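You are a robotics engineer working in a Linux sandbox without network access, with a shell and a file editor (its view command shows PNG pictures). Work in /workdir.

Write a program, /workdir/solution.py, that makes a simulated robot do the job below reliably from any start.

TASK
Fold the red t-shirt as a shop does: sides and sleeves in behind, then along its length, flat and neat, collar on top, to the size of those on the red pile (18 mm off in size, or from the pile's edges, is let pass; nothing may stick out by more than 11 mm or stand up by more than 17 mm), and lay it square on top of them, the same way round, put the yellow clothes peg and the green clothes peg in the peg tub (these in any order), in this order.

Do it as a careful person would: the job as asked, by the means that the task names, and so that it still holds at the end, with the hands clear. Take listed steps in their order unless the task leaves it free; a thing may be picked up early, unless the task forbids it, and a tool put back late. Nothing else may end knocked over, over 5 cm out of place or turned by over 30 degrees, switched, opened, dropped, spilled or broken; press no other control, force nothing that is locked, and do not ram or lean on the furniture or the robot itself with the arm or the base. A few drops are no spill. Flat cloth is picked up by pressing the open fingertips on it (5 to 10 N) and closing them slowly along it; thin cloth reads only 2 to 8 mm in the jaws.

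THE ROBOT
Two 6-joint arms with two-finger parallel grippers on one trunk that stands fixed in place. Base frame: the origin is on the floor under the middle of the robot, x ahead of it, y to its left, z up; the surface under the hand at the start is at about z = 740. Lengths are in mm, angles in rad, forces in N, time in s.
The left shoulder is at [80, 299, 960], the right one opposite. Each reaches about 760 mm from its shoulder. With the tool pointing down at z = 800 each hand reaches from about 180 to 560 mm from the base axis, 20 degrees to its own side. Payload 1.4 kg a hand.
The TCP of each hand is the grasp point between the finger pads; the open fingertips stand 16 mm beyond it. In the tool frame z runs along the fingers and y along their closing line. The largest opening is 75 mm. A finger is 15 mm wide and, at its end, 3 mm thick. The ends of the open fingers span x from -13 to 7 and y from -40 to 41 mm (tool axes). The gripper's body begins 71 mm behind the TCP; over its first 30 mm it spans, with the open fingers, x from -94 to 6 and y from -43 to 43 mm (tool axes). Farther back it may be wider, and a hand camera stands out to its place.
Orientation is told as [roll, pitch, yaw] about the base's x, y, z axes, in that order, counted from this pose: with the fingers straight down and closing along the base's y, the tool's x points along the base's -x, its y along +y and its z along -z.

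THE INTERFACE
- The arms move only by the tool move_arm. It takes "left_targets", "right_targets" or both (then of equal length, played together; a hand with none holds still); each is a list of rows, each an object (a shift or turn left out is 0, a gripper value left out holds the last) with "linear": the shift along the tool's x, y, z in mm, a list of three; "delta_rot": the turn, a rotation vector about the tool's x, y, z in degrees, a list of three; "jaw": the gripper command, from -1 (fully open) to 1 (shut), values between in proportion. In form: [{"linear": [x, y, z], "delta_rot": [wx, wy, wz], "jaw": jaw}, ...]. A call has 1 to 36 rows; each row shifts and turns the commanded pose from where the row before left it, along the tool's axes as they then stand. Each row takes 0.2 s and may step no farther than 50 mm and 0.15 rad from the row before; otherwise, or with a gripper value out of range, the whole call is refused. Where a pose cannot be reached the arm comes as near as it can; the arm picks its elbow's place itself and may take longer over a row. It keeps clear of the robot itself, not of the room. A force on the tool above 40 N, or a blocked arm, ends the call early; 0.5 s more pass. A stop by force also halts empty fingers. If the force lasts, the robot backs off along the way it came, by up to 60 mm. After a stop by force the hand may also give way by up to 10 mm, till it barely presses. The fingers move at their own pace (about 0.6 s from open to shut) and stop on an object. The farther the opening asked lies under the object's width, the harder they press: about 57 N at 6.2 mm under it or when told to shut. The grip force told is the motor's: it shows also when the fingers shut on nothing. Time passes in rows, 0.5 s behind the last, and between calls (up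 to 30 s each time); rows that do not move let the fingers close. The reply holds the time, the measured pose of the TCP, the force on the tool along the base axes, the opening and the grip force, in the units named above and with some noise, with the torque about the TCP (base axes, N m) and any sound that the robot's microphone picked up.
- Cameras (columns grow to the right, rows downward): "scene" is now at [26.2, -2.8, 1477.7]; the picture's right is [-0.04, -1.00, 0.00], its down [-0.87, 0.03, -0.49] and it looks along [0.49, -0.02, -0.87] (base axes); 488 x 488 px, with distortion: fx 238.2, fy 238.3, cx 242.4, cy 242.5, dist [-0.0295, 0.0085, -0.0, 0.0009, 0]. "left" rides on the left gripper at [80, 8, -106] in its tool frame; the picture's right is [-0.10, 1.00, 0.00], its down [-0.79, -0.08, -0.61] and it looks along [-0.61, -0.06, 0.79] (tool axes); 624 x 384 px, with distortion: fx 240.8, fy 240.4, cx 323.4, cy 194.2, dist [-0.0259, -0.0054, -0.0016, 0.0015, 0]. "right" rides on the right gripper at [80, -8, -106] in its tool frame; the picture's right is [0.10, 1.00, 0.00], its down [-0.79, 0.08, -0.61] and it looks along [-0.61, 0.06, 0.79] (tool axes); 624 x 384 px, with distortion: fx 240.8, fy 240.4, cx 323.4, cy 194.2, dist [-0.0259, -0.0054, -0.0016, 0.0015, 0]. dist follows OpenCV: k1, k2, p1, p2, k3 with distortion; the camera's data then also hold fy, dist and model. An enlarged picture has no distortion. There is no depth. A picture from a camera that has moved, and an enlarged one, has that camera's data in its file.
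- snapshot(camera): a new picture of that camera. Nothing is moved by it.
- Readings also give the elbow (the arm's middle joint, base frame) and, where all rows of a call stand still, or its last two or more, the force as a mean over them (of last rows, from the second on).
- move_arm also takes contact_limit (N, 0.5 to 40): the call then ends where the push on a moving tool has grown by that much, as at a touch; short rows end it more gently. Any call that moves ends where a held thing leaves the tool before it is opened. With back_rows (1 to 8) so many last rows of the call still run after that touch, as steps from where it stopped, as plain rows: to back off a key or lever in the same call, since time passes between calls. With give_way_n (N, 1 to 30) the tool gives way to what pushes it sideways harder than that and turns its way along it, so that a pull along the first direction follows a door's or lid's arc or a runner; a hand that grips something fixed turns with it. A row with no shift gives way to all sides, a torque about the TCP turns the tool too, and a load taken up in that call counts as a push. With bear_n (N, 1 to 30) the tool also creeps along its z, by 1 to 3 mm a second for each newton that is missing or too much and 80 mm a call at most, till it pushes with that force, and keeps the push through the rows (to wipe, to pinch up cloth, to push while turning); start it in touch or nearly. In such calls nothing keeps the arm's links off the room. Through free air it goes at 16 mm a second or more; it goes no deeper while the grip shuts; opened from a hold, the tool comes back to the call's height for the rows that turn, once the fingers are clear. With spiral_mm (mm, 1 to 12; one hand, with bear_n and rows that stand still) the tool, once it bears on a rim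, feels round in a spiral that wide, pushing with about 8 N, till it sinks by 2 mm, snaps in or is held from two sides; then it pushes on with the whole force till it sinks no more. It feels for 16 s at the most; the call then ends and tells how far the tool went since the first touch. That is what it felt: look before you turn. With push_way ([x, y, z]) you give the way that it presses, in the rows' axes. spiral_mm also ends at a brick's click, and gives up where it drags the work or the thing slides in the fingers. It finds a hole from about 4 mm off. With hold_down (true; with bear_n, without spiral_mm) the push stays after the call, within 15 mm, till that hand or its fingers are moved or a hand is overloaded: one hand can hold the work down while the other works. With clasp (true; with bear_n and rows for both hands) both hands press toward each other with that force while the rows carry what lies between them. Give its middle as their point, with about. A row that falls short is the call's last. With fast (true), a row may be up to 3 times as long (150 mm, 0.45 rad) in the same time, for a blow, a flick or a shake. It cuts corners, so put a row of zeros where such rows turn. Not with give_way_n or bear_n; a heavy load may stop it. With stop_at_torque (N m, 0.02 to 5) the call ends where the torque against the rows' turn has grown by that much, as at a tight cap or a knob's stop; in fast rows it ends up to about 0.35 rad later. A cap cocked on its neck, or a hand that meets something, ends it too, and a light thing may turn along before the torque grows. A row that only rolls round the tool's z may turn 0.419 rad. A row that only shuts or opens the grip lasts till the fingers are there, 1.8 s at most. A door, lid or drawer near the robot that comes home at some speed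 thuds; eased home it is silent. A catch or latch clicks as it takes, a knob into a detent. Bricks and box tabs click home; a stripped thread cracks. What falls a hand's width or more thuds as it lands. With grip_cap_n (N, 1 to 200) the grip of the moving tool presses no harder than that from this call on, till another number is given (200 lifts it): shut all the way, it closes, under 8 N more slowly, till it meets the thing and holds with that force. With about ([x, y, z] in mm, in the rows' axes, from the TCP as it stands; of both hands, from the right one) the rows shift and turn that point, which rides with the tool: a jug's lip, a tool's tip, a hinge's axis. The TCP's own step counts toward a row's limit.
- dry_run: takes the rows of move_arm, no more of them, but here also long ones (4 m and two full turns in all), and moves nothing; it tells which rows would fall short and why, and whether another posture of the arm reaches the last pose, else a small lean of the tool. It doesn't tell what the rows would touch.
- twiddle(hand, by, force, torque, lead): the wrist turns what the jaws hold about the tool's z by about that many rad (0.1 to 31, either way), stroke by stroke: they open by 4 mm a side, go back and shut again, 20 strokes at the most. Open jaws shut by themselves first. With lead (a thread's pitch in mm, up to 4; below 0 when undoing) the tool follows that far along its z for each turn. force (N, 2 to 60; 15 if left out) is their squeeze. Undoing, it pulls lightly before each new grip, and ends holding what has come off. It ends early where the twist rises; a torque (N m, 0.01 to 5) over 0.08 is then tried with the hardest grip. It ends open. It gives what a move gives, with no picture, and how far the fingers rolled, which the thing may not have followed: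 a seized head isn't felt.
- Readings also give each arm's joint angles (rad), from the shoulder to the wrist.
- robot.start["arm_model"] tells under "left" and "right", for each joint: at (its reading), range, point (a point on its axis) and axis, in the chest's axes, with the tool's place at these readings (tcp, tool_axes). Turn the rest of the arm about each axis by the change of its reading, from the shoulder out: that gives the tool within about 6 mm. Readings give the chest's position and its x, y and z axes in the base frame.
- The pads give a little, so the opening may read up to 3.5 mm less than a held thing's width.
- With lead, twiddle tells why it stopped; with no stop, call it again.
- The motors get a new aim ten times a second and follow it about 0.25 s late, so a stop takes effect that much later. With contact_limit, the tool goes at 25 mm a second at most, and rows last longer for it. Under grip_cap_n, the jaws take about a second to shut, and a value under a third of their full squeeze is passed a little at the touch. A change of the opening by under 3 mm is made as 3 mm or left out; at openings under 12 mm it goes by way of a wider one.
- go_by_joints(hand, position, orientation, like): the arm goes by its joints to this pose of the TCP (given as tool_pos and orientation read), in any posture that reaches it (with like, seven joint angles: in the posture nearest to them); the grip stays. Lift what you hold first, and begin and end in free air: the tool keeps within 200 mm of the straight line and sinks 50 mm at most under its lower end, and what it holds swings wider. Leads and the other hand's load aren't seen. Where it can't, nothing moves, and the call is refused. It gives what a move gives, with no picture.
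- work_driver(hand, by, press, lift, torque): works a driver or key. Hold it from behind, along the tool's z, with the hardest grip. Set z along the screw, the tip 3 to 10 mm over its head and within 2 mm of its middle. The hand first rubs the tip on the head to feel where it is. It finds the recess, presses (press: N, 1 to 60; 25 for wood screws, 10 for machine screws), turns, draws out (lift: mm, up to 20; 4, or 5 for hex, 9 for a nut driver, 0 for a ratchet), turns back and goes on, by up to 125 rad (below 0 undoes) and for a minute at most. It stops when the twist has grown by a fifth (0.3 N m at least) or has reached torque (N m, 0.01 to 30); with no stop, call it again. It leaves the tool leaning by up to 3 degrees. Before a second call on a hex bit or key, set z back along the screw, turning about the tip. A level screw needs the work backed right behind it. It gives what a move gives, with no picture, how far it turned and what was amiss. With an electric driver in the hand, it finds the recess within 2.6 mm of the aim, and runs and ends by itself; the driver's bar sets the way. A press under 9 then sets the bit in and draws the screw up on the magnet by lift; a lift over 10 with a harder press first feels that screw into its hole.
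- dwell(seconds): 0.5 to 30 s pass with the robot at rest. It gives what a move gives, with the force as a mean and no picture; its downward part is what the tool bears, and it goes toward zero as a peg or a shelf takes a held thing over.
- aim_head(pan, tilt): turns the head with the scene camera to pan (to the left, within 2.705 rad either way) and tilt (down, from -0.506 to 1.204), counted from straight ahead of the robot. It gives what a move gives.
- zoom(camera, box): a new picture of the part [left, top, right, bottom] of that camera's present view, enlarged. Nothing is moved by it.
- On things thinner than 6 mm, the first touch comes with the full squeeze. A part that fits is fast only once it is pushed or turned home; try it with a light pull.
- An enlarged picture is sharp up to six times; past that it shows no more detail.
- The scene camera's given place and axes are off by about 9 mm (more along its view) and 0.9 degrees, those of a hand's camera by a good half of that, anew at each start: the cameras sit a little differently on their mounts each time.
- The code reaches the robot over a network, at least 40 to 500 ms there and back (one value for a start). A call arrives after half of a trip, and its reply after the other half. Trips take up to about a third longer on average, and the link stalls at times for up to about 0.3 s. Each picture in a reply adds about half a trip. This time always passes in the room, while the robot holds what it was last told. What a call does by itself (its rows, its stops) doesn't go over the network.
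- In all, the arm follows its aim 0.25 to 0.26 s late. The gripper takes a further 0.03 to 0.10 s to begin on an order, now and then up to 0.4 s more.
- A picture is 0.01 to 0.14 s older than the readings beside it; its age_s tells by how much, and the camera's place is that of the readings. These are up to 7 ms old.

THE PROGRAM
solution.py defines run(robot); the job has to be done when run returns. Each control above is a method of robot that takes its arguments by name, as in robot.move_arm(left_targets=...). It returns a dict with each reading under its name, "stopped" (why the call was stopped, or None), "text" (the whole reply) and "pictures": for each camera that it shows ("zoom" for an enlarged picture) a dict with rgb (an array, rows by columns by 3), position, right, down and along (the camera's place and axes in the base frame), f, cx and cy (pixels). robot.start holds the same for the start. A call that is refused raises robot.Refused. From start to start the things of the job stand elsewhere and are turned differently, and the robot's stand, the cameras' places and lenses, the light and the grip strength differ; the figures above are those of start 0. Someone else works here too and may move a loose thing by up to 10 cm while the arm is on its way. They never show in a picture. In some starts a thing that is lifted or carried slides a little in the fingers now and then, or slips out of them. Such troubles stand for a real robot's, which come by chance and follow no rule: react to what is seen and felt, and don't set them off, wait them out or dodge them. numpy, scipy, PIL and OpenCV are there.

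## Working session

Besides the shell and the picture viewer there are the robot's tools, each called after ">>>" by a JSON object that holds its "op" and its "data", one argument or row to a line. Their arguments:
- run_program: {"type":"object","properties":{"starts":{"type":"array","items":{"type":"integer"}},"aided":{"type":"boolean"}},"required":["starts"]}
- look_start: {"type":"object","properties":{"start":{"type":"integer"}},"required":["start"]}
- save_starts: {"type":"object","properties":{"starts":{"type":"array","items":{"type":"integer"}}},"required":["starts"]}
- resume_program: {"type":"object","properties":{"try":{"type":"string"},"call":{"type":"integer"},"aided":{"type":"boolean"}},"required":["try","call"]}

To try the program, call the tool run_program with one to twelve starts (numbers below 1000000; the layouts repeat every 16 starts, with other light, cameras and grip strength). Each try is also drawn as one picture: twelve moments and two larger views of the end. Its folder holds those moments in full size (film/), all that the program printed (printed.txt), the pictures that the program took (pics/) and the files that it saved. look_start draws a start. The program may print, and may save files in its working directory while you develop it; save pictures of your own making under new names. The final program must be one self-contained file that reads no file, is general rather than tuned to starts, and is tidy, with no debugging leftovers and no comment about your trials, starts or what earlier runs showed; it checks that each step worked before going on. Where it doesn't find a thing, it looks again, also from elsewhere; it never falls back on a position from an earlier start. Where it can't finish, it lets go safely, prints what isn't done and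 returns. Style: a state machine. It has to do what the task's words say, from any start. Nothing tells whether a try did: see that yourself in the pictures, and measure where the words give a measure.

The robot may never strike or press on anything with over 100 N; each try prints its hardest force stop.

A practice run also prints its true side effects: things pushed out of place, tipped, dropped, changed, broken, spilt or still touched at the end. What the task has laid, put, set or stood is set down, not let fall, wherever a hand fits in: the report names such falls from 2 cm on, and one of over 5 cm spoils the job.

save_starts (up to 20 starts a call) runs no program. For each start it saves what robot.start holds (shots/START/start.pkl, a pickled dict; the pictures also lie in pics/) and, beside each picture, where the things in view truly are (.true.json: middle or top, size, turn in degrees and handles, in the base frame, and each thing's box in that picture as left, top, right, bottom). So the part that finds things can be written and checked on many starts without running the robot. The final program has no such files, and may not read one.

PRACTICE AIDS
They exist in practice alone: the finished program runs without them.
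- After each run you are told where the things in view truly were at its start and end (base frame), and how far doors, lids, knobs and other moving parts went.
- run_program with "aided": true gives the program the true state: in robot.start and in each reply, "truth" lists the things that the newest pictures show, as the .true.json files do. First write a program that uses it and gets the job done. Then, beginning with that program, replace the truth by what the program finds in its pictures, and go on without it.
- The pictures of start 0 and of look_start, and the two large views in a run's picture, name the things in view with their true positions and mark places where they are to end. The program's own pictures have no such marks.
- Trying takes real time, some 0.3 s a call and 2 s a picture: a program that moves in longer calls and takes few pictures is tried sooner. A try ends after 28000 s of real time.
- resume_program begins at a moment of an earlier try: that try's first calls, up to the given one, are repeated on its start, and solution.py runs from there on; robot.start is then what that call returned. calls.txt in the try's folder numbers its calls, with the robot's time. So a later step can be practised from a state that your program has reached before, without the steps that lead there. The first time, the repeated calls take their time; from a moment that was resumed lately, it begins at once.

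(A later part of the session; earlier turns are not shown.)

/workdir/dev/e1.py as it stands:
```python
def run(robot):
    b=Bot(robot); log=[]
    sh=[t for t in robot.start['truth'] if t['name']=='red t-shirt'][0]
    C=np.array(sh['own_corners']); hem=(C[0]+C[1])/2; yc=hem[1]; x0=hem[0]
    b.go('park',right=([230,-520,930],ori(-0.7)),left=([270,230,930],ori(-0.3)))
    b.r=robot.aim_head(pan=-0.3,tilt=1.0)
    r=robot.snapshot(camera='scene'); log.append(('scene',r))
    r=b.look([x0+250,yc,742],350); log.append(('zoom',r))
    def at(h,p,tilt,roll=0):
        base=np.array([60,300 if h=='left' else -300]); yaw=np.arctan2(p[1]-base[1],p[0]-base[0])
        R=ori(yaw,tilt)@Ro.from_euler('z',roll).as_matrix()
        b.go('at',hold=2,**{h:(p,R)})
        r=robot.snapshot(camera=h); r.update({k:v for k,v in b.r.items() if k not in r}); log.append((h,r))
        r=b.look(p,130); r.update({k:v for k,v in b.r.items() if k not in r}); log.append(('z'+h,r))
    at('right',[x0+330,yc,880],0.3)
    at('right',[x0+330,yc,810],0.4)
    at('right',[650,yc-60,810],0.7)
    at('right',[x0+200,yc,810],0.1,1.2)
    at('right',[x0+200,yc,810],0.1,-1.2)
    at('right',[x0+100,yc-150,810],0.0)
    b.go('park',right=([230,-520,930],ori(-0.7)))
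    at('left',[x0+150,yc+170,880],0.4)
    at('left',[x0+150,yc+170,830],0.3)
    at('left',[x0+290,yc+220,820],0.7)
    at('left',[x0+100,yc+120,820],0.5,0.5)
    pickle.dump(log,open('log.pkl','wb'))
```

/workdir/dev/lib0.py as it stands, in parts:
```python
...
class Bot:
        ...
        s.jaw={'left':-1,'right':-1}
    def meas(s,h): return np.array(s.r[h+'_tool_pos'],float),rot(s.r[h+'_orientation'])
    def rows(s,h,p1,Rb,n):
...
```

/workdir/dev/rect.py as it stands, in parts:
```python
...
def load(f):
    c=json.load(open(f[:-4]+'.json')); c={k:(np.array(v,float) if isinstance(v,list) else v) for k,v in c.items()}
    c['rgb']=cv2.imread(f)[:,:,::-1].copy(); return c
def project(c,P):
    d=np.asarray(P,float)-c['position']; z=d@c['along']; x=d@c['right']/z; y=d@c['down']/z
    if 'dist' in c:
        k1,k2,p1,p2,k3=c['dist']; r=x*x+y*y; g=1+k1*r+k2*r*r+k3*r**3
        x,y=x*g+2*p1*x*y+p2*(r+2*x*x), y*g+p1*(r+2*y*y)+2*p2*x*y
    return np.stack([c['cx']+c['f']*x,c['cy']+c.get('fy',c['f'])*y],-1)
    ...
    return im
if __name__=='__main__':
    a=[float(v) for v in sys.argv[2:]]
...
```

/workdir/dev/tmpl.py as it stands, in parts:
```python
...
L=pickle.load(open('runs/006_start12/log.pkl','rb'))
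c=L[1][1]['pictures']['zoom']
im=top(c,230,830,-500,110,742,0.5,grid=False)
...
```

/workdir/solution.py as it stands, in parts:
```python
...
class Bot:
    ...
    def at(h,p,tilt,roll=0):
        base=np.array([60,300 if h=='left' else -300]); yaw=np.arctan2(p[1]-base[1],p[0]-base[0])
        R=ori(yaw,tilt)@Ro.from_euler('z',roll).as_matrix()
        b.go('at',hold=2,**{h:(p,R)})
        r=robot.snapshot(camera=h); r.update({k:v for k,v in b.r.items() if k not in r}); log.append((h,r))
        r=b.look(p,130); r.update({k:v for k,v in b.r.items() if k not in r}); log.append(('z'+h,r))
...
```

View /tmp/a.png

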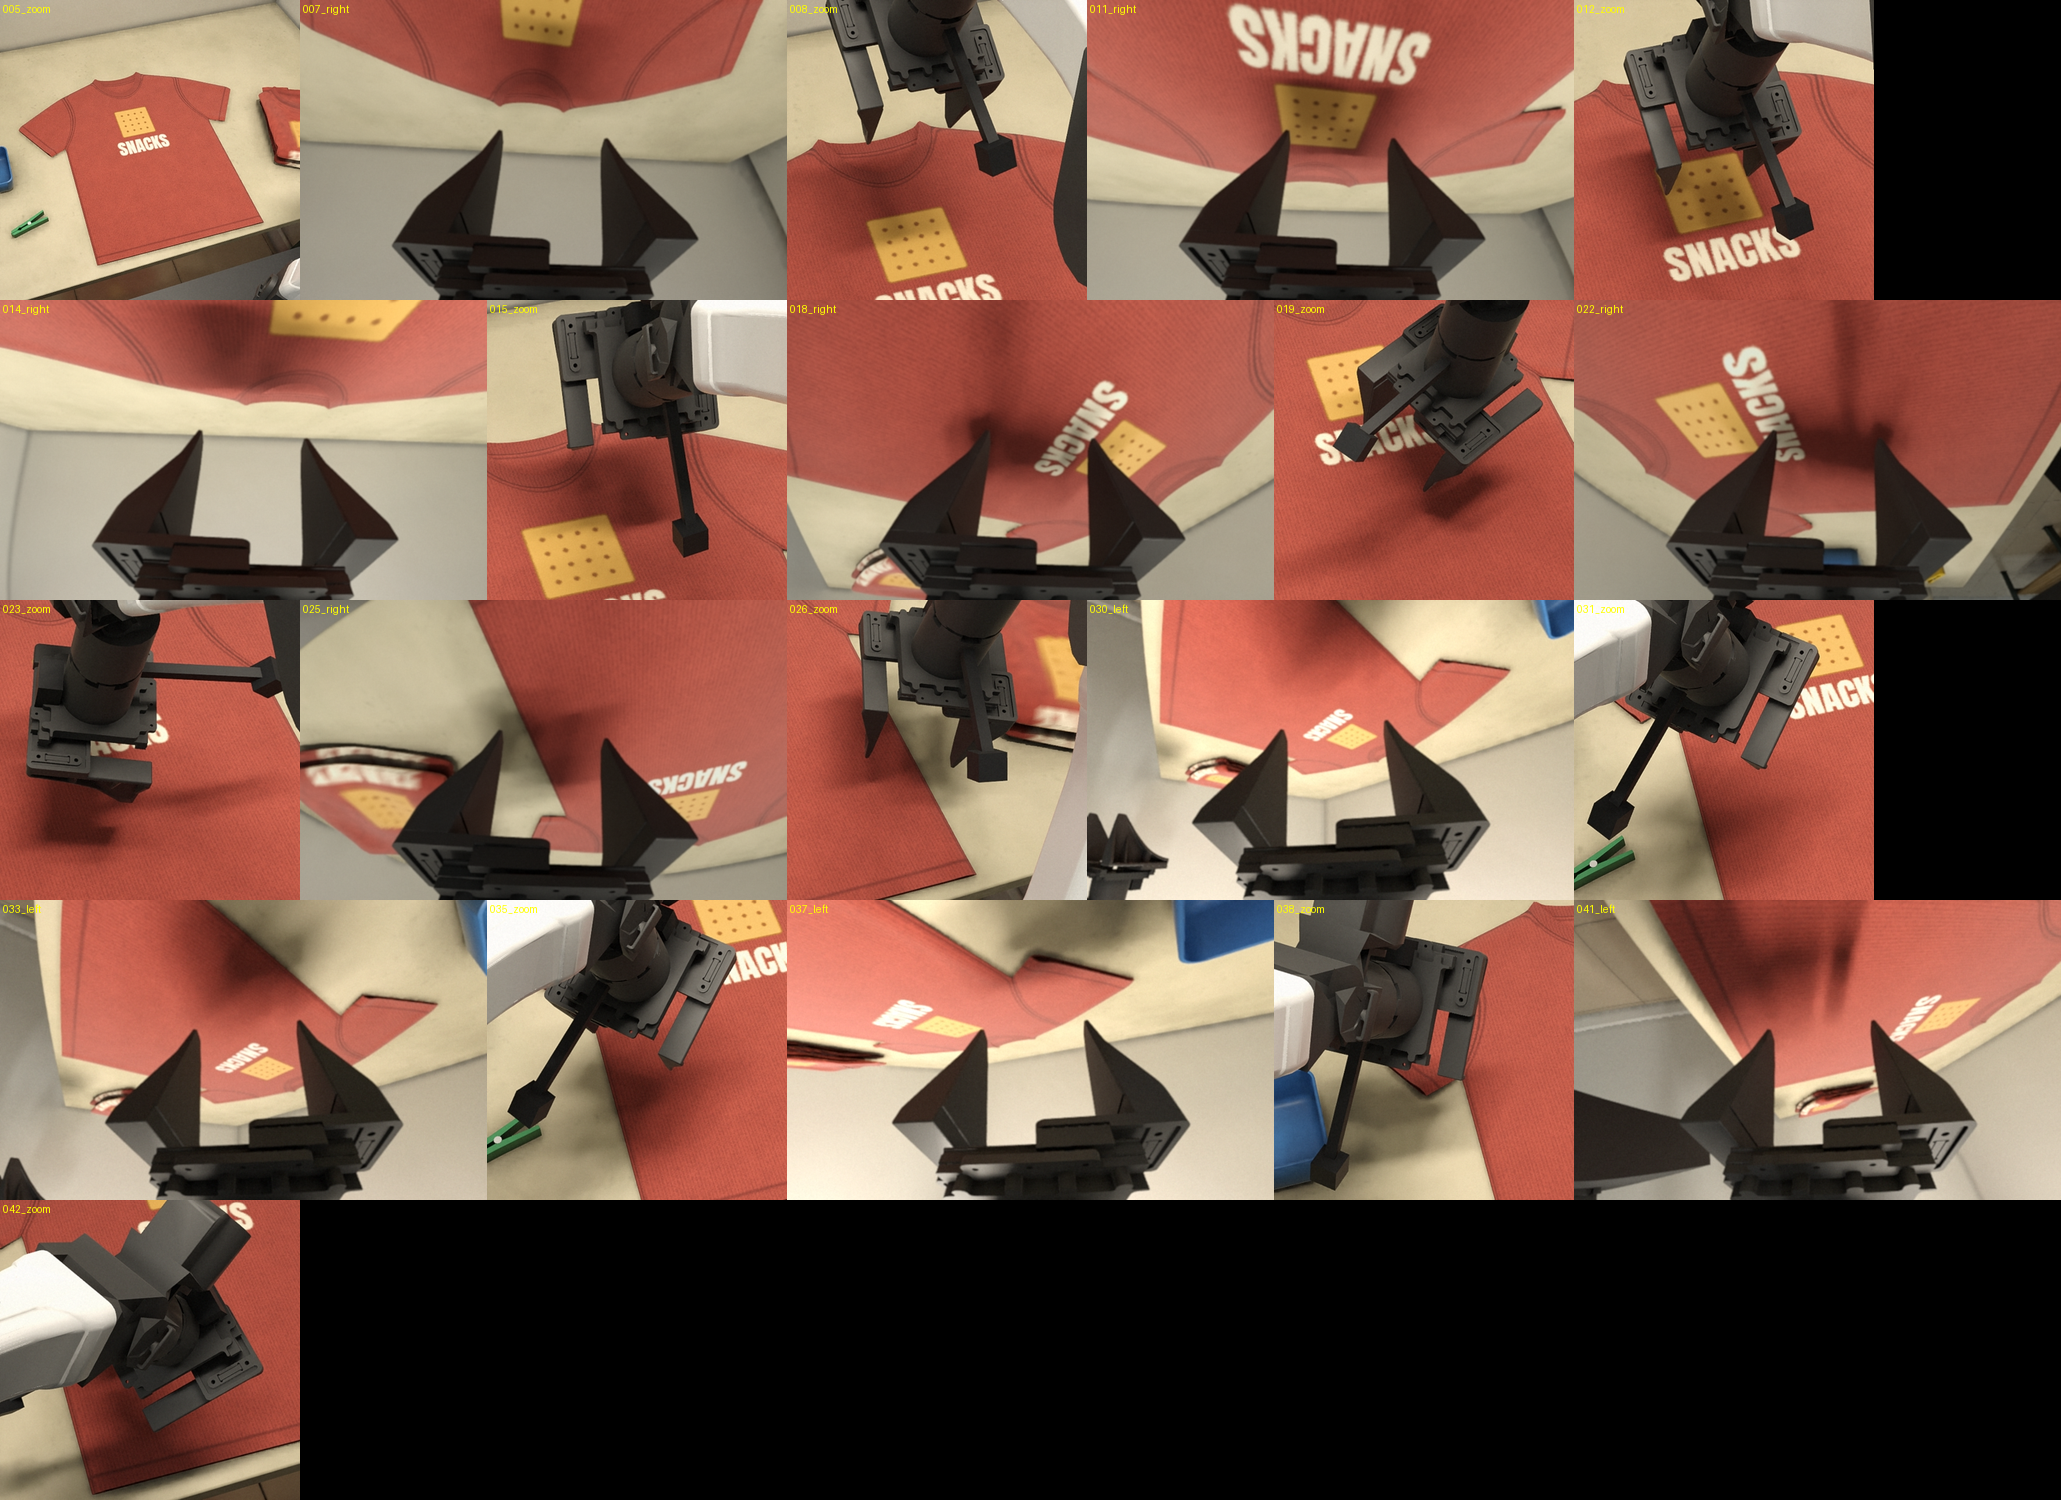

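```bash
cd /workdir; cat > dev/cal.py <<'EOF'
import sys; sys.path.insert(0,'dev')
from rect import *
import pickle
from scipy.optimize import least_squares
from scipy.spatial.transform import Rotation as Ro
from scipy.spatial import cKDTree
np.set_printoptions(precision=1,suppress=True,linewidth=200)
R0=np.diag([-1.,1,-1])
def rot(rpy): return Ro.from_euler('xyz',rpy).as_matrix()@R0
def rays(c,uv):
    x=(uv[:,0]-c['cx'])/c['f']; y=(uv[:,1]-c['cy'])/c.get('fy',c['f'])
    if 'dist' in c:
        p=cv2.undistortPointsIter(np.stack([x,y],1)[:,None].astype(np.float64),np.eye(3),np.array(c['dist']),None,None,(3,30,1e-8))[:,0]; x,y=p.T
    return np.stack([x,y,np.ones_like(x)],1)@np.array([c['right'],c['down'],c['along']])
def hit(o,d,z): return o+d*((z-o[2])/d[:,2])[:,None]
def moved(c,x,about=None):
    Q=Ro.from_rotvec(np.radians(x[3:])).as_matrix(); a=c['position'] if about is None else about
    e=dict(c); e['position']=a+Q@(c['position']-a)+x[:3]
    for k in('right','down','along'): e[k]=Q@c[k]
    return e
def edges(c):
    f=cv2.GaussianBlur(c['rgb'].astype(np.float32),(0,0),0.6)
    red=(f[...,1]<0.6*f[...,0])&(f[...,0]>70)
    light=(f[...,1]>0.66*f[...,0])&(f[...,1]>85)
    e=red&(cv2.dilate(light.astype(np.uint8),np.ones((3,3)))>0)
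    v,u=np.nonzero(e); return np.stack([u,v],1).astype(float)
HALF=np.array([[0,0],[0,182],[295,182],[282,217],[387,274.3],[457,152],[488,72],[500,57],[488,33],[484,0.]])
def dense(P):
    o=[]
    for a,b in zip(P,np.roll(P,-1,0)):
        n=max(1,int(np.linalg.norm(b-a))); o.append(a+(b-a)*np.arange(n)[:,None]/n)
    return np.vstack(o)
def outline(H=HALF): return dense(np.vstack([H,H[-2:0:-1]*[1,-1]]))
def frame(sh):
    C=np.array(sh['own_corners'])[:,:2]; hem=(C[0]+C[1])/2; u=np.array(sh['neck'][:2])-hem; u/=np.linalg.norm(u)
    return hem,np.array([u,[-u[1],u[0]]])
if __name__=='__main__':
  ims=[]
  for s in (0,5,6,12):
    L=pickle.load(open(f'runs/006_start{s}/log.pkl','rb'))
    sh=[t for t in L[0][1]['truth'] if t['name']=='red t-shirt'][0]; hem,A=frame(sh)
    T=outline()@A+hem; tree=cKDTree(T)
    c=L[1][1]['pictures']['zoom']; uv=edges(c)
    def res(x,c,uv,about,w,tree):
        e=moved(c,x,about); P=hit(e['position'],rays(e,uv),742.5)
        d,_=tree.query(P[:,:2]); d=d*w(P)
        return np.r_[d,x[:3]/9*1,x[3:]/2*1]
    x=np.zeros(6)
    for sc in (20,8,3,1.5): x=least_squares(res,x,args=(c,uv,None,lambda P:1,tree),loss='cauchy',f_scale=sc).x
    print(s,'scene',x)
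    e=moved(c,x); P=(hit(e['position'],rays(e,uv),742.5)[:,:2]-hem)@A.T
    sq=P[(abs(P[:,1])<50)&(P[:,0]>286)&(P[:,0]<400)]; print('  square',np.percentile(sq,[5,95],axis=0).ravel())
    ims.append(P)
    allp=P[(P[:,0]>-10)&(P[:,0]<510)&(abs(P[:,1])<285)]@A+hem
    tree=cKDTree(allp)
    for h,r in L[2:]:
        if h[0]=='z': continue
        c=r['pictures'][h]; uv=edges(c); tcp=np.array(r[h+'_tool_pos'])
        d=rays(c,uv); P=hit(c['position'],d,742.5); ok=(d[:,2]<-0.15)&(tree.query(P[:,:2])[0]<60); uv=uv[ok]; P=P[ok]
        dist=np.linalg.norm(P-c['position'],axis=1); w=np.minimum(1,(c['position'][2]-742)*200/dist**2)
        x=np.zeros(6)
        for sc in (10,4,1.5,0.8): o=least_squares(res,x,args=(c,uv,tcp,lambda P:w,tree),loss='cauchy',f_scale=sc); x=o.x
        print('  ',h,tcp,len(uv),'dTCP',x[:3],'rot',x[3:],'tool',rot(r[h+'_orientation']).T@x[3:],'med',round(np.median(o.fun),2))
  im=np.full((1100,1200,3),255,np.uint8)
  for P,col in zip(ims+[outline()],[(255,0,0),(0,150,0),(0,0,255),(200,0,200),(0,0,0)]):
    for u,v in P:
        r,cc=int(1050-2*u),int(600-2*v)
        if 0<=r<1100 and 0<=cc<1200: im[r,cc]=col
  cv2.imwrite('/tmp/a.png',im)
EOF
python3 dev/cal.py
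```

```text
0 scene [-9.6  3.9 14.8 -0.2 -0.3  0.2]
  square [290.7 -43.3 376.6  42.2]
   right [ 526.4 -100.4  887.2] 1141 dTCP [-4.6 -9.  -0.9] rot [-2.9  0.8  4.8] tool [ 0.7  1.9 -5.3] med 0.42
   right [ 519.9 -104.3  796.1] 1145 dTCP [-5.8 12.1 -5.9] rot [-5.2 -0.2  3.2] tool [ 3.4  1.9 -4.6] med 2.01
   right [ 646.8 -164.7  816.7] 238 dTCP [-2.7 -2.2 -9.9] rot [-4.7  0.2  4.3] tool [ 0.8  1.3 -6.2] med 0.46
   right [ 399.8 -104.4  800.8] 850 dTCP [-7.7 -2.6  0. ] rot [-2.6  1.2  5.5] tool [ 2.5 -0.3 -5.6] med 0.4
   right [ 394.5 -106.7  802.6] 1009 dTCP [  6.1 -12.8  -1.2] rot [-1.2  0.8  4.8] tool [-1.1  0.8 -4.8] med 0.54
   right [ 296.5 -256.6  809.1] 634 dTCP [-4.  -4.   4.5] rot [-0.9  2.   5.8] tool [ 0.6  2.1 -5.8] med 0.37
   left [342.4  71.2 875.7] 695 dTCP [  1.1 -16.    0. ] rot [-2.6 -4.8  2.1] tool [-1.6 -5.4 -1.5] med 0.35
   left [341.2  72.5 826.8] 533 dTCP [  2.9 -15.7  -2.9] rot [-2.5 -4.7  1.9] tool [-1.5 -5.2 -1.5] med 0.38
   left [490.5 118.4 832.5] 310 dTCP [  1.9 -11.8  10.1] rot [-1.3 -5.8  2.5] tool [-2.5 -5.8 -1.2] med 0.32
   left [298.6  15.4 814.4] 463 dTCP [ -4.6 -17.    1.7] rot [-3.2 -3.6  0.8] tool [-3.1 -3.8 -0.3] med 0.42
5 scene [-11.3  -1.8   6.1  -1.1   0.5  -0. ]
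  square [290.7 -44.8 378.   42. ]
   right [ 594.6 -277.6  876.5] 410 dTCP [-27.8   3.5 -10.4] rot [-2.7 -4.2 -1.7] tool [ 3.2 -4.1  0.8] med 3.71
   right [ 590.1 -278.9  814.5] 814 dTCP [ 18.6  -6.9 -68.2] rot [10.5 39.   0.7] tool [-11.1  38.7   4.2] med 2.74
   right [ 651.5 -340.3  819.1] 41 dTCP [ 5.2 -3.   4.6] rot [ 1.2 -2.5  1.9] tool [-2.3 -2.4 -0.5] med 0.58
   right [ 465.6 -282.2  799.9] 564 dTCP [-0.2 -0.2  1.9] rot [ 1.2 -3.3 -1.1] tool [-3.5 -0.4  1.2] med 0.69
   right [ 460.8 -282.1  802.3] 708 dTCP [ 0.9 -2.9 -2.4] rot [ 2.  -2.9 -1.5] tool [ 2.1 -2.8  1.6] med 0.64
   right [ 365.4 -432.7  805.5] 263 dTCP [ 2.4 -1.1  4.4] rot [-0.4 -0.8 -2.3] tool [ 0.1 -0.9  2.3] med 0.42
   left [ 414.8 -111.3  886.8] 564 dTCP [-4.1 -7.   9.5] rot [-2.4 -2.8  3.3] tool [-1.8 -3.7 -2.8] med 0.37
   left [ 416.3 -113.5  838.4] 382 dTCP [-4.4 -7.2  6.2] rot [-2.2 -3.4  3.3] tool [-2.1 -4.  -2.8] med 0.36
   left [550.1 -60.  812.7] 160 dTCP [-1.7 -4.4 14.2] rot [-1.2 -1.4  3.1] tool [-1.8 -1.8 -2.5] med 0.49
   left [ 359.6 -160.7  808.3] 120 dTCP [-9.6 -9.4 14.5] rot [ 3.9 -3.9 -0.4] tool [-3.5  3.2  2.8] med 0.36
6 scene [ 4.2 -2.1 -7.8 -1.2 -0.4  0.3]
  square [290.1 -44.1 376.5  42. ]
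   right [ 515.  -242.7  887.1] 794 dTCP [-0.1  0.8 -2.5] rot [-1.   0.1  1.5] tool [ 0.5  0.2 -1.8] med 0.38
   right [ 518.4 -242.1  821. ] 688 dTCP [-0.3 -0.1 -2.7] rot [-1.3 -0.1  1.1] tool [ 0.8  0.1 -1.5] med 0.43
   right [ 645.1 -307.8  812.8] 259 dTCP [-1.6 -0.7 -3.2] rot [-1.1  0.3  1.4] tool [-0.1  0.3 -1.8] med 0.4
   right [ 387.4 -247.5  804.2] 831 dTCP [-3.1 -0.7 -1.6] rot [-1.2  0.8  1.8] tool [ 1.2 -0.5 -1.9] med 0.39
   right [ 381.4 -244.2  806.1] 992 dTCP [-1.8 -3.1 -4.7] rot [ 0.7 -0.3  1. ] tool [ 0.1 -0.8 -0.9] med 0.56
   right [ 285.1 -398.8  806.9] 530 dTCP [-1.6  2.3 -6. ] rot [-0.3 -0.8  1.9] tool [ 0.  -0.8 -1.9] med 0.34
   left [328.2 -72.  882.6] 871 dTCP [-2.4 11.9 -5.8] rot [1.  1.  1.1] tool [-0.3  1.4 -1.1] med 0.31
   left [330.7 -75.  831.7] 785 dTCP [-1.7 11.1 -5.3] rot [1.1 1.  1.2] tool [-0.2  1.5 -1.2] med 0.33
   left [472.5 -22.1 813.2] 257 dTCP [-2.9  8.1 -9.5] rot [0.9 1.4 2.2] tool [-1.3  1.7 -1.7] med 0.3
   left [ 280.8 -128.1  812.1] 478 dTCP [ 4.5 11.4 -8.7] rot [1.7 1.4 0.2] tool [ 1.3  1.8 -0.4] med 0.4
12 scene [-9.2  3.   9.3  1.1  0.7  0.4]
  square [291.2 -43.6 377.5  41.9]
   right [ 589.3 -216.1  887.6] 596 dTCP [ 14.8   7.2 -20.9] rot [ 6.5  4.8 -4.4] tool [-5.4  3.9  6.3] med 3.06
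   right [ 580.1 -217.1  813.6] 1494 dTCP [ 0.9 -8.2 -4.7] rot [1.1 1.7 0.1] tool [-1.3  1.6  0.4] med 1.29
   right [ 611.4 -278.6  796.7] 1208 dTCP [-0.4 -6.2  8.3] rot [ 1.  -2.6  0.3] tool [-1.  -2.6  0.4] med 0.77
   right [ 457.4 -214.2  806.8] 1187 dTCP [-1.8 -4.9  6.2] rot [ 0.8 -2.9 -0. ] tool [-2.9 -0.9  0. ] med 0.46
   right [ 452.2 -211.   808.7] 1163 dTCP [ 3.4 -1.   4.9] rot [ 1.8 -2.3 -0.8] tool [ 1.8 -2.2  0.8] med 0.52
   right [ 344.1 -354.8  814.7] 584 dTCP [ 1.1 -4.   4.7] rot [ 0.5 -3.  -0.3] tool [-1.1 -2.8  0.2] med 0.43
   left [429.4 -21.2 883.5] 618 dTCP [ 1.6 21.8 -2.6] rot [ 3.5  0.6 -1.7] tool [-1.5  2.7  2.4] med 0.28
   left [430.9 -23.  832.5] 600 dTCP [ 2.5 22.2 -1.8] rot [ 3.5  0.7 -1.8] tool [-1.5  2.8  2.4] med 0.3
   left [573.   24.7 828.7] 295 dTCP [ 15.1  22.4 -13.6] rot [-2.7 -0.2 -9.8] tool [ 8.1 -1.5  6. ] med 0.64
   left [382.9 -76.8 811.8] 542 dTCP [ 8.5 18.5 -8.1] rot [ 3.  -0.5 -1.8] tool [-0.2  2.3  2.7] med 0.33
```

View /tmp/a.png

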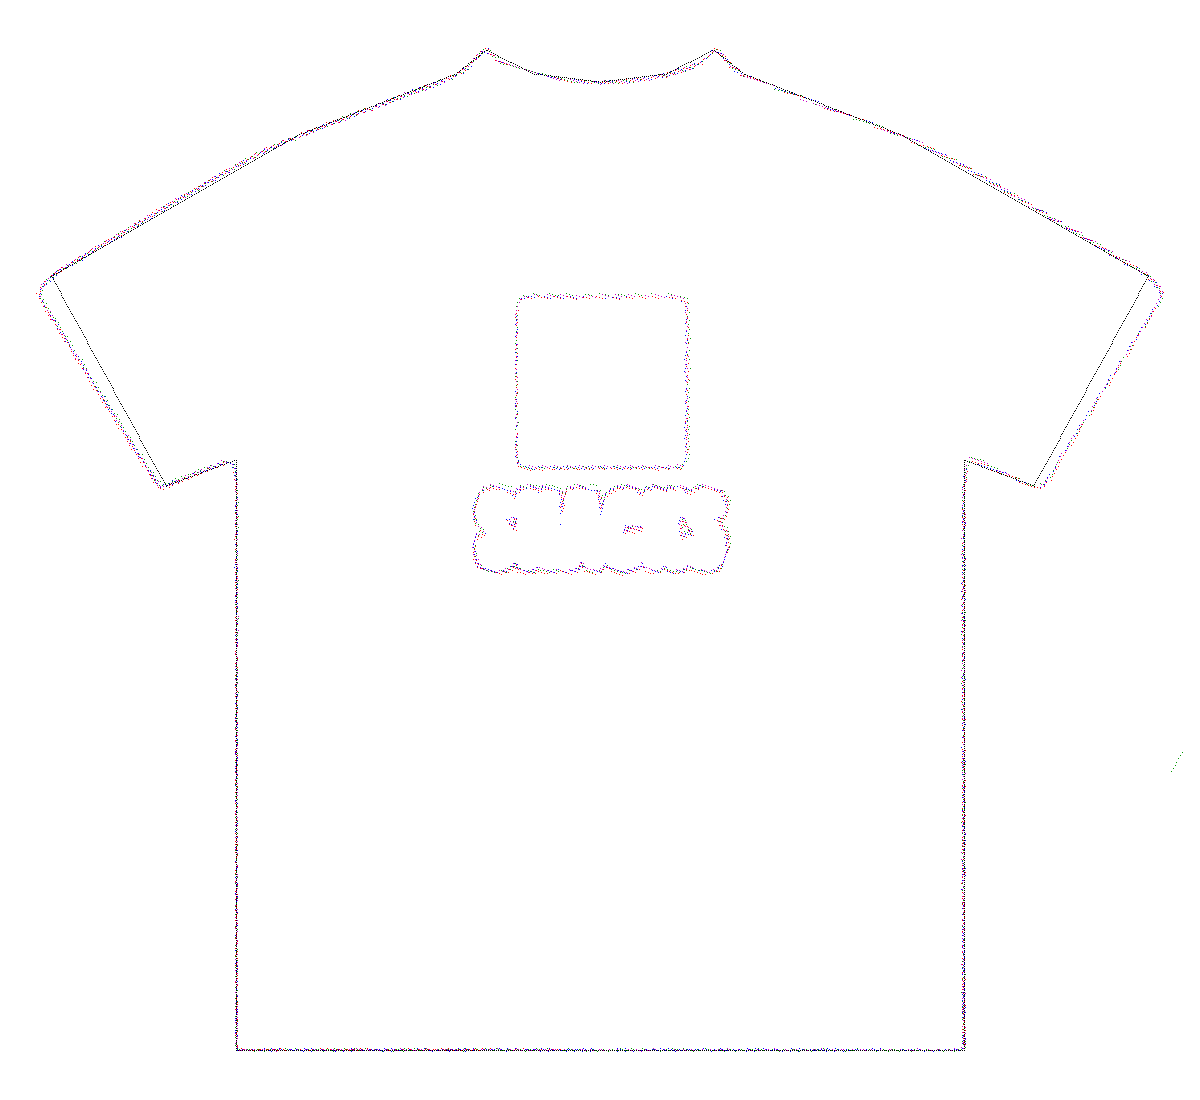

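```bash
cd /workdir; cat > dev/lib1.py <<'EOF'
import numpy as np, pickle, time
from scipy.spatial.transform import Rotation as Ro
np.set_printoptions(precision=1,suppress=True,linewidth=200)
R0=np.diag([-1.,1,-1])
def rot(rpy): return Ro.from_euler('xyz',rpy).as_matrix()@R0
def ori(yaw,tilt=0,roll=0): return Ro.from_euler('xyz',[0,-tilt,yaw]).as_matrix()@R0@Ro.from_euler('z',roll).as_matrix()
def turn(a,t):
    K=np.array([[0,-a[2],a[1]],[a[2],0,-a[0]],[-a[1],a[0],0]]); return np.eye(3)+np.sin(t)*K+(1-np.cos(t))*K@K
J=[0,1,3,4,5,6]
class Kin:
    def __init__(s,m):
        s.at=np.array(m['at'])[J]; s.pt=np.array(m['point'])[J]+[0,0,960]; s.ax=np.array(m['axis'])[J]; s.ax/=np.linalg.norm(s.ax,axis=1)[:,None]
        s.tcp=np.array(m['tcp'])+[0,0,960]; s.A=Ro.from_matrix(np.array(m['tool_axes']).T).as_matrix(); s.lim=np.array(m['range'])[J]
    def fk(s,q,full=False):
        R=np.eye(3); p=np.zeros(3); P=[];A=[]
        for i in range(6):
            P.append(R@s.pt[i]+p); A.append(R@s.ax[i]); Q=turn(s.ax[i],q[i]-s.at[i]); p=p+R@(s.pt[i]-Q@s.pt[i]); R=R@Q
        T=R@s.tcp+p
        return (T,R@s.A,np.array(P),np.array(A)) if full else (T,R@s.A)
    def ik(s,p,R,q):
        q=np.array(q,float)
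        for i in range(40):
            T,Q,P,A=s.fk(q,True); e=np.r_[p-T,200*Ro.from_matrix(R@Q.T).as_rotvec()]
            if np.linalg.norm(e)<0.05: break
            Jm=np.hstack([np.cross(A,T-P),200*A]).T
            d=np.linalg.solve(Jm.T@Jm+25*np.eye(6),Jm.T@e); d*=min(1,0.3/np.abs(d).max())
            q=np.clip(q+d,s.lim[:,0]+0.03,s.lim[:,1]-0.03)
        return q,np.linalg.norm(e)
EOF
cat > dev/e1.py <<'EOF'
def run(robot):
    st=robot.start; log=[]; last=[st]
    K={h:Kin(st['arm_model'][h]) for h in ('left','right')}
    Q={h:np.array(st[h+'_joint angles'])[J] for h in K}
    cmd={h:(np.array(st[h+'_tool_pos']),rot(st[h+'_orientation'])) for h in K}
    def go(h,p,R,hold=0):
        p=np.array(p,float); q,e=K[h].ik(p,R,Q[h])
        if e>0.5: print('skip',h,p,e); return False
        p0,Ra=cmd[h]; n=int(max(1,np.ceil(np.linalg.norm(p-p0)/40),np.ceil(Ro.from_matrix(Ra.T@R).magnitude()/0.12)))
        rows=[]; path=[Q[h]]
        for i in range(1,n+1):
            qi=Q[h]+(q-Q[h])*i/n; pi,Ri=K[h].fk(qi); pi=pi if i<n else p; Ri=Ri if i<n else R; path.append(qi)
            d=Ra.T@(pi-p0); w=Ro.from_matrix(Ra.T@Ri).as_rotvec(); k=int(max(1,np.ceil(np.linalg.norm(d)/49),np.ceil(np.linalg.norm(w)/0.148)))
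            for j in range(k):
                Rj=Ro.from_rotvec(w*j/k).as_matrix()
                rows.append({'linear':list(map(float,Rj.T@d/k)),'delta_rot':list(map(float,np.degrees(w/k)))})
            p0,Ra=pi,Ri
        r=robot.move_arm(**{h+'_targets':rows+[{}]*hold}); last[0]=r
        bad=[l for l in r['text'].split('\n') if 'reach' in l or 'leant' in l]
        if bad or r['stopped']: print(h,p,bad,r['stopped'])
        log.append(('move',h,dict(q0=Q[h],q=q,p=p,R=R,r=r,bad=bad,n=len(rows))))
        cmd[h]=(p,R); Q[h]=q
        return True
    sh=[t for t in st['truth'] if t['name']=='red t-shirt'][0]
    C=np.array(sh['own_corners']); hem=(C[0]+C[1])/2; yc=hem[1]; x0=hem[0]
    go('right',[230,-520,930],ori(-0.7)); go('left',[270,200,930],ori(-0.3))
    robot.aim_head(pan=-0.3,tilt=1.0)
    log.append(('scene','',robot.snapshot(camera='scene')))
    log.append(('zoom','',robot.zoom(camera='scene',box=[120,130,340,350])))
    rng=np.random.default_rng(int(abs(yc)))
    for h,by in (('right',-300),('left',300)):
        n=0
        while n<22:
            if h=='right': p=np.array([rng.uniform(270,620),rng.uniform(max(-560,yc-300),min(yc+250,60)),rng.uniform(840,960)])
            else: p=np.array([rng.uniform(270,560),rng.uniform(-260,min(yc+330,170)),rng.uniform(840,960)])
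            if n%4==3: p[2]=rng.uniform(1000,1120)
            yaw=np.arctan2(p[1]-by,p[0]-60); R=ori(yaw+rng.uniform(-.7,.7),rng.uniform(-0.1,0.75),rng.uniform(-.5,.5))
            if K[h].ik(p,R,Q[h])[1]>0.5: continue
            c=st['pictures'][h]; Rs=rot(st[h+'_orientation']); M=R@Rs.T; o=p+M@(c['position']-st[h+'_tool_pos'])
            pts=np.array([[x0+a,yc+b,742] for a,b in((0,182),(0,-182),(295,182),(295,-182),(380,280),(380,-280),(490,0),(330,0),(260,0))])-o
            z=pts@(M@c['along']); u=pts@(M@c['right'])/z; v=pts@(M@c['down'])/z
            if ((z>0)&(abs(u)<1.2)&(v>-0.75)&(v<0.05)).sum()<5: continue
            go(h,p,R); n+=1
            r=robot.dwell(seconds=0.5); log.append(('dwell',h,r))
            s=robot.snapshot(camera=h); log.append(('pic',h,dict(r,pictures=s['pictures'])))
            if n%3==0:
                for k in range(2):
                    e=p-np.array(last[0][h+'_tool_pos']); w=R@rot(last[0][h+'_orientation']).T
                    go(h,cmd[h][0]+e,w@cmd[h][1])
        if h=='right': go('right',[230,-520,930],ori(-0.7))
    pickle.dump((st,log),open('log.pkl','wb'))
EOF
cat dev/lib1.py dev/e1.py > solution.py
```

```text
(no output)
```

>>> {"op": "run_program", "data": {
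  "starts": [0,4,6,12,15,2],
  "aided": true
}}

```text
start 0: the program ran to its end; ended at 179 s after 166 calls; force stops 0; side effects: none; picture: runs/007_start0/film.png
truly, at the start (base frame, mm): red t-shirt middle [457.0, -104.0, 742.0], its own corners (two of the hem, then the upper outer ends) [[197.0, 78.0, 742.0], [197.0, -286.0, 743.0], [584.0, -378.0, 742.0], [584.0, 170.0, 742.0]], the middle of its top edge [681.0, -104.0, 742.0], 100% lying open; yellow clothes peg middle [304.0, 363.0, 748.0], turned 162.0 degrees; tub top [435.0, 290.0, 744.0], turned -90.0 degrees; green clothes peg middle [339.0, 225.0, 748.0], turned -67.0 degrees; peg tub middle [435.0, 290.0, 760.0], turned -90.0 degrees
truly, at the end (base frame, mm): red t-shirt middle [457.0, -104.0, 742.0], its own corners (two of the hem, then the upper outer ends) [[197.0, 78.0, 742.0], [197.0, -286.0, 743.0], [584.0, -378.0, 742.0], [584.0, 170.0, 742.0]], the middle of its top edge [681.0, -104.0, 742.0], 100% lying open; yellow clothes peg middle [304.0, 363.0, 748.0], turned 162.0 degrees; tub top [435.0, 290.0, 744.0], turned -90.0 degrees; green clothes peg middle [339.0, 225.0, 748.0], turned -67.0 degrees; folded red t-shirt middle [363.0, -525.0, 771.0], turned -91.0 degrees; folded red t-shirt middle [360.0, -534.0, 750.0], turned -93.0 degrees; peg tub middle [435.0, 290.0, 760.0], turned -90.0 degrees

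start 4: the program ran to its end; ended at 177 s after 162 calls; force stops 0; side effects: none; picture: runs/007_start4/film.png
truly, at the start (base frame, mm): red t-shirt middle [494.0, -295.0, 742.0], its own corners (two of the hem, then the upper outer ends) [[234.0, -113.0, 742.0], [234.0, -477.0, 743.0], [621.0, -569.0, 743.0], [621.0, -21.0, 743.0]], the middle of its top edge [718.0, -295.0, 742.0], 100% lying open; yellow clothes peg middle [322.0, 144.0, 748.0], turned -77.0 degrees; tub top [485.0, 90.0, 744.0], turned -90.0 degrees; green clothes peg middle [310.0, 54.0, 748.0], turned -146.0 degrees; peg tub middle [485.0, 90.0, 760.0], turned -90.0 degrees
truly, at the end (base frame, mm): red t-shirt middle [494.0, -295.0, 742.0], its own corners (two of the hem, then the upper outer ends) [[234.0, -113.0, 742.0], [234.0, -477.0, 743.0], [621.0, -569.0, 743.0], [621.0, -21.0, 743.0]], the middle of its top edge [718.0, -295.0, 742.0], 100% lying open; yellow clothes peg middle [322.0, 144.0, 748.0], turned -77.0 degrees; tub top [485.0, 90.0, 744.0], turned -90.0 degrees; green clothes peg middle [310.0, 54.0, 748.0], turned -146.0 degrees; peg tub middle [485.0, 90.0, 760.0], turned -90.0 degrees; folded red t-shirt middle [370.0, -723.0, 771.0], turned -92.0 degrees; folded red t-shirt middle [367.0, -733.0, 750.0], turned -95.0 degrees
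skip right [ 447.9 -236.3 1077.7] 12.447562894611112
skip right [ 447.9 -236.3 1077.7] 12.447562894611112
skip left [ 281.8   11.1 1053.5] 1.255038418928708
skip left [ 281.8   11.1 1053.5] 1.255038418928708

start 6: the program ran to its end; ended at 207 s after 166 calls; force stops 0; side effects: none; picture: runs/007_start6/film.png
truly, at the start (base frame, mm): red t-shirt middle [444.0, -245.0, 742.0], its own corners (two of the hem, then the upper outer ends) [[184.0, -63.0, 742.0], [184.0, -427.0, 743.0], [571.0, -520.0, 743.0], [571.0, 29.0, 743.0]], the middle of its top edge [668.0, -245.0, 742.0], 100% lying open; yellow clothes peg middle [217.0, 217.0, 748.0], turned -1.0 degrees; tub top [435.0, 140.0, 744.0], turned -90.0 degrees; green clothes peg middle [281.0, 74.0, 748.0], turned 4.0 degrees; peg tub middle [435.0, 140.0, 760.0], turned -90.0 degrees
truly, at the end (base frame, mm): red t-shirt middle [444.0, -245.0, 742.0], its own corners (two of the hem, then the upper outer ends) [[184.0, -63.0, 742.0], [184.0, -427.0, 743.0], [571.0, -520.0, 743.0], [571.0, 29.0, 743.0]], the middle of its top edge [668.0, -245.0, 742.0], 100% lying open; yellow clothes peg middle [217.0, 217.0, 748.0], turned -1.0 degrees; tub top [435.0, 140.0, 744.0], turned -90.0 degrees; green clothes peg middle [281.0, 74.0, 748.0], turned 4.0 degrees; peg tub middle [435.0, 140.0, 760.0], turned -90.0 degrees; folded red t-shirt middle [436.0, -666.0, 771.0], turned -89.0 degrees; folded red t-shirt middle [434.0, -674.0, 750.0], turned -91.0 degrees

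start 12: the program ran to its end; ended at 180 s after 166 calls; force stops 0; side effects: none; picture: runs/007_start12/film.png
truly, at the start (base frame, mm): red t-shirt middle [544.0, -195.0, 742.0], its own corners (two of the hem, then the upper outer ends) [[284.0, -13.0, 742.0], [284.0, -377.0, 743.0], [671.0, -470.0, 743.0], [671.0, 79.0, 743.0]], the middle of its top edge [768.0, -195.0, 742.0], 100% lying open; yellow clothes peg middle [299.0, 234.0, 748.0], turned 112.0 degrees; tub top [486.0, 226.0, 744.0], turned 57.0 degrees; green clothes peg middle [440.0, 34.0, 748.0], turned 178.0 degrees; peg tub middle [486.0, 226.0, 760.0], turned 57.0 degrees
truly, at the end (base frame, mm): red t-shirt middle [544.0, -195.0, 742.0], its own corners (two of the hem, then the upper outer ends) [[284.0, -13.0, 742.0], [284.0, -377.0, 743.0], [671.0, -470.0, 743.0], [671.0, 79.0, 743.0]], the middle of its top edge [768.0, -195.0, 742.0], 100% lying open; yellow clothes peg middle [299.0, 234.0, 748.0], turned 112.0 degrees; tub top [486.0, 226.0, 744.0], turned 57.0 degrees; green clothes peg middle [440.0, 34.0, 748.0], turned 178.0 degrees; peg tub middle [486.0, 226.0, 760.0], turned 57.0 degrees; folded red t-shirt middle [593.0, -609.0, 771.0], turned -102.0 degrees; folded red t-shirt middle [589.0, -622.0, 750.0], turned -104.0 degrees

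start 15: the program ran to its end; ended at 193 s after 166 calls; force stops 0; side effects: none; picture: runs/007_start15/film.png
truly, at the start (base frame, mm): red t-shirt middle [515.0, -94.0, 742.0], its own corners (two of the hem, then the upper outer ends) [[259.0, 93.0, 742.0], [252.0, -272.0, 743.0], [637.0, -371.0, 742.0], [647.0, 178.0, 742.0]], the middle of its top edge [739.0, -98.0, 742.0], 100% lying open; yellow clothes peg middle [366.0, 388.0, 748.0], turned -112.0 degrees; tub top [485.0, 290.0, 744.0], turned -90.0 degrees; green clothes peg middle [297.0, 273.0, 748.0], turned 60.0 degrees; peg tub middle [485.0, 290.0, 760.0], turned -90.0 degrees
truly, at the end (base frame, mm): red t-shirt middle [515.0, -94.0, 742.0], its own corners (two of the hem, then the upper outer ends) [[259.0, 93.0, 742.0], [252.0, -272.0, 743.0], [637.0, -371.0, 742.0], [647.0, 178.0, 742.0]], the middle of its top edge [739.0, -98.0, 742.0], 100% lying open; green clothes peg middle [297.0, 273.0, 748.0], turned 60.0 degrees; folded red t-shirt middle [383.0, -491.0, 771.0], turned -86.0 degrees; folded red t-shirt middle [384.0, -497.0, 750.0], turned -89.0 degrees; peg tub middle [485.0, 290.0, 760.0], turned -90.0 degrees

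start 2: the program ran to its end; ended at 233 s after 166 calls; force stops 0; side effects: none; picture: runs/007_start2/film.png
truly, at the start (base frame, mm): red t-shirt middle [507.0, -250.0, 742.0], its own corners (two of the hem, then the upper outer ends) [[242.0, -75.0, 742.0], [253.0, -439.0, 743.0], [641.0, -521.0, 742.0], [626.0, 28.0, 742.0]], the middle of its top edge [731.0, -244.0, 742.0], 100% lying open; yellow clothes peg middle [382.0, 193.0, 748.0], turned 110.0 degrees; tub top [485.0, 140.0, 744.0], turned -90.0 degrees; green clothes peg middle [364.0, -13.0, 748.0], turned -179.0 degrees; peg tub middle [485.0, 140.0, 760.0], turned -90.0 degrees
truly, at the end (base frame, mm): red t-shirt middle [507.0, -250.0, 742.0], its own corners (two of the hem, then the upper outer ends) [[242.0, -75.0, 742.0], [253.0, -439.0, 743.0], [641.0, -521.0, 742.0], [626.0, 28.0, 742.0]], the middle of its top edge [731.0, -244.0, 742.0], 100% lying open; yellow clothes peg middle [382.0, 193.0, 748.0], turned 110.0 degrees; tub top [485.0, 140.0, 744.0], turned -90.0 degrees; green clothes peg middle [364.0, -13.0, 748.0], turned -179.0 degrees; peg tub middle [485.0, 140.0, 760.0], turned -90.0 degrees; folded red t-shirt middle [455.0, -680.0, 771.0], turned -90.0 degrees; folded red t-shirt middle [453.0, -689.0, 750.0], turned -93.0 degrees
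```

```bash
cd /workdir; ls -la --time-style=full-iso runs/007*/log.pkl; df -h /workdir | tail -1
```

```text
-rw-r--r-- 1 agent agent 35644835 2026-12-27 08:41:17.371071257 +0000 runs/007_start0/log.pkl
-rw-r--r-- 1 agent agent 35638903 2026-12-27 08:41:10.127070911 +0000 runs/007_start12/log.pkl
-rw-r--r-- 1 agent agent 35648453 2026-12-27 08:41:35.659072131 +0000 runs/007_start15/log.pkl
-rw-r--r-- 1 agent agent 35647549 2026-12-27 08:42:10.687073806 +0000 runs/007_start2/log.pkl
-rw-r--r-- 1 agent agent 35633068 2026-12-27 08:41:18.071071290 +0000 runs/007_start4/log.pkl
-rw-r--r-- 1 agent agent 35642161 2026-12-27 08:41:42.019072435 +0000 runs/007_start6/log.pkl
/dev/vda        252G  1.8G   80G   3% /
```

```bash
cd /workdir; cat > dev/cal2.py <<'EOF'
import sys; sys.path.insert(0,'dev')
from cal import *
from lib1 import Kin,J
HALF=np.array([[0,0],[0,182],[295,182],[281,220],[379,281],[388,274.5],[429,206],[457,152],[487,73],[499,57],[488,35],[483.5,0.]])
SQ=np.array([[291,-42.5],[291,42.5],[377,42.5],[377,-42.5]])
def model(hem,A):
    out=[];N=[]
    for P in (np.vstack([HALF,HALF[-2:0:-1]*[1,-1]]),SQ):
        D=dense(P); t=np.roll(D,-1,0)-np.roll(D,1,0); t/=np.linalg.norm(t,axis=1)[:,None]
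        out.append(D); N.append(np.stack([t[:,1],-t[:,0]],1))
    return np.vstack(out)@A+hem,np.vstack(N)@A
def subedges(c):
    f=cv2.GaussianBlur(c['rgb'].astype(np.float32),(0,0),0.7)
    R,G=f[...,0],f[...,1]
    s=G-0.66*R
    dark=cv2.dilate((R<70).astype(np.uint8),np.ones((3,3)))>0
    pts=[]
    for ax in (0,1):
        a,b=(s[:-1],s[1:]) if ax==0 else (s[:,:-1],s[:,1:])
        ok=(a*b<0)&(abs(a-b)>5)&~(dark[:-1] if ax==0 else dark[:,:-1]); v,u=np.nonzero(ok); t=a[ok]/(a[ok]-b[ok])
        pts.append(np.stack([u+t*(ax==1),v+t*(ax==0)],1))
    return np.vstack(pts)
def pnp(c,tcp,T,N,tree,x0):
    uv=subedges(c); x=np.array(x0,float); D=rays(c,uv)
    for it,sc in enumerate([12,8,6,4,3,2,1.5,1,1,0.7,0.7,0.7]):
        Q=Ro.from_rotvec(np.radians(x[3:])).as_matrix(); o=tcp+Q@(c['position']-tcp)+x[:3]; d=D@Q.T
        ok=d[:,2]<-0.12; P=hit(o,d[ok],742.5); dist,i=tree.query(P[:,:2])
        rng=np.linalg.norm(P-o,axis=1); w=np.minimum(c['f']/rng,c['f']*(o[2]-742)/rng**2*1.5)
        k=dist*w<sc*4
        def res(y):
            Q=Ro.from_rotvec(np.radians(y[3:])).as_matrix(); o=tcp+Q@(c['position']-tcp)+y[:3]
            P=hit(o,D[ok][k]@Q.T,742.5); return np.r_[((P[:,:2]-T[i[k]])*N[i[k]]).sum(1)*w[k],(y[:3]-x0[:3])/10*sc,(y[3:]-x0[3:])/2*sc]
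        o=least_squares(res,x,loss='cauchy',f_scale=sc,max_nfev=8); x=o.x
    cov=np.linalg.inv(o.jac.T@o.jac)
    return x,(abs(o.fun)<1).sum(),k.sum(),np.sqrt(np.diag(cov))
if __name__=='__main__':
  out={}
  for s in (0,4,6,12,15,2):
    st,L=pickle.load(open(f'runs/007_start{s}/log.pkl','rb'))
    sh=[t for t in st['truth'] if t['name']=='red t-shirt'][0]; hem,A=frame(sh)
    T,N=model(hem,A); tree=cKDTree(T)
    for h in ('right','left'):
        K=Kin(st['arm_model'][h]); data=[]; mv=None
        for kind,hh,r in L:
            if hh!=h: continue
            if kind=='move': mv=r
            if kind=='pic':
                c=r['pictures'][h]; tcp=np.array(r[h+'_tool_pos'])
                x,n,k,sd=pnp(c,tcp,T,N,tree,np.zeros(6))
                data.append(dict(x=x,n=n,k=k,sd=sd,q=np.array(r[h+'_joint angles'])[J],q0=mv['q0'],qc=mv['q'],tcp=tcp,R=rot(r[h+'_orientation']),cam={a:b for a,b in c.items() if a!='rgb'},c=c))
        for rep in range(2):
          good=[d for d in data if d['n']>0.6*d['k']]
          Jm=[];y=[]
          for d in data:
            Tt,Q,P,Ax=K.fk(d['q'],True); d['J']=np.hstack([np.cross(Ax,Tt-P)*np.pi/180,Ax]).T
          W=np.diag([1,1,1,3,3,3.])
          f=least_squares(lambda z:np.concatenate([W@(d['J']@z-d['x']) for d in good]),np.zeros(6),loss='cauchy',f_scale=4).x
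          for d in data:
            x,n,k,sd=pnp(d['c'],d['tcp'],T,N,tree,d['J']@f)
            if n>=d['n']*0.97: d.update(x=x,n=n,k=k,sd=sd)
        for d in data: d.pop('c')
        print(s,h,f,[f"{d['n']}/{d['k']}" for d in data][:8])
        out[s,h]=(st['arm_model'][h],data,[dict(m,r={a:b for a,b in m['r'].items() if a not in('truth',)}) for k,hh,m in L if k=='move' and hh==h])
  pickle.dump(out,open('dev/cal2.pkl','wb'))
EOF
time python3 dev/cal2.py
```

```text
0 right [ 0.2  0.2  0.1  1.6  0.6 -5.5] ['1041/1174', '924/1118', '989/1183', '1096/1147', '1062/1184', '999/1146', '969/998', '520/752']
0 left [ 2.  -0.8  2.  -5.8  1.9  2.8] ['592/718', '1030/1157', '722/919', '994/1105', '678/983', '836/1016', '887/1016', '673/728']
4 right [-0.7 -0.  -0.7  2.  -3.5  3. ] ['836/1031', '948/993', '948/1183', '889/987', '814/975', '832/988', '1073/1135', '932/1018']
4 left [ 0.1 -3.   4.7 -3.6  0.4  1.8] ['607/656', '836/1060', '901/997', '905/975', '914/1155', '1054/1225', '973/1066', '804/886']
6 right [ 0.7  0.3  0.5 -0.3  0.9 -1.4] ['987/1089', '945/968', '969/1093', '814/902', '1030/1114', '427/650', '1016/1130', '699/887']
6 left [-0.9  0.3  0.6  1.  -0.5  0. ] ['1062/1215', '1209/1416', '1190/1356', '266/473', '855/1096', '248/398', '754/1037', '1021/1065']
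12 right [-0.6 -1.  -0.5 -0.3 -1.  -0.3] ['491/677', '482/834', '567/755', '765/867', '375/695', '621/947', '430/755', '853/978']
12 left [-1.8 -0.   0.7  2.   0.1 -4.3] ['969/1083', '999/1163', '215/369', '900/944', '1000/1102', '816/958', '992/1083', '1071/1138']
15 right [ 0.1  2.3 -2.5  2.7  0.6 -1.7] ['996/1122', '692/1003', '769/828', '760/858', '1078/1199', '790/857', '981/1158', '1023/1121']
15 left [-1.   0.9 -2.1  2.9 -1.  -0.2] ['1047/1150', '858/1080', '779/965', '974/1059', '819/910', '980/1058', '1058/1131', '1006/1056']
2 right [-0.5 -1.7  0.9  0.6 -0.9  0.6] ['862/985', '912/1000', '1096/1184', '607/774', '784/868', '929/1044', '1038/1121', '665/714']
2 left [ 0.  -1.1  2.  -3.8 -1.8 -0.8] ['956/1082', '944/1123', '958/1075', '795/911', '923/1089', '1035/1155', '968/1089', '898/963']
real	1m1.993s
user	1m23.645s
sys	0m0.384s
```

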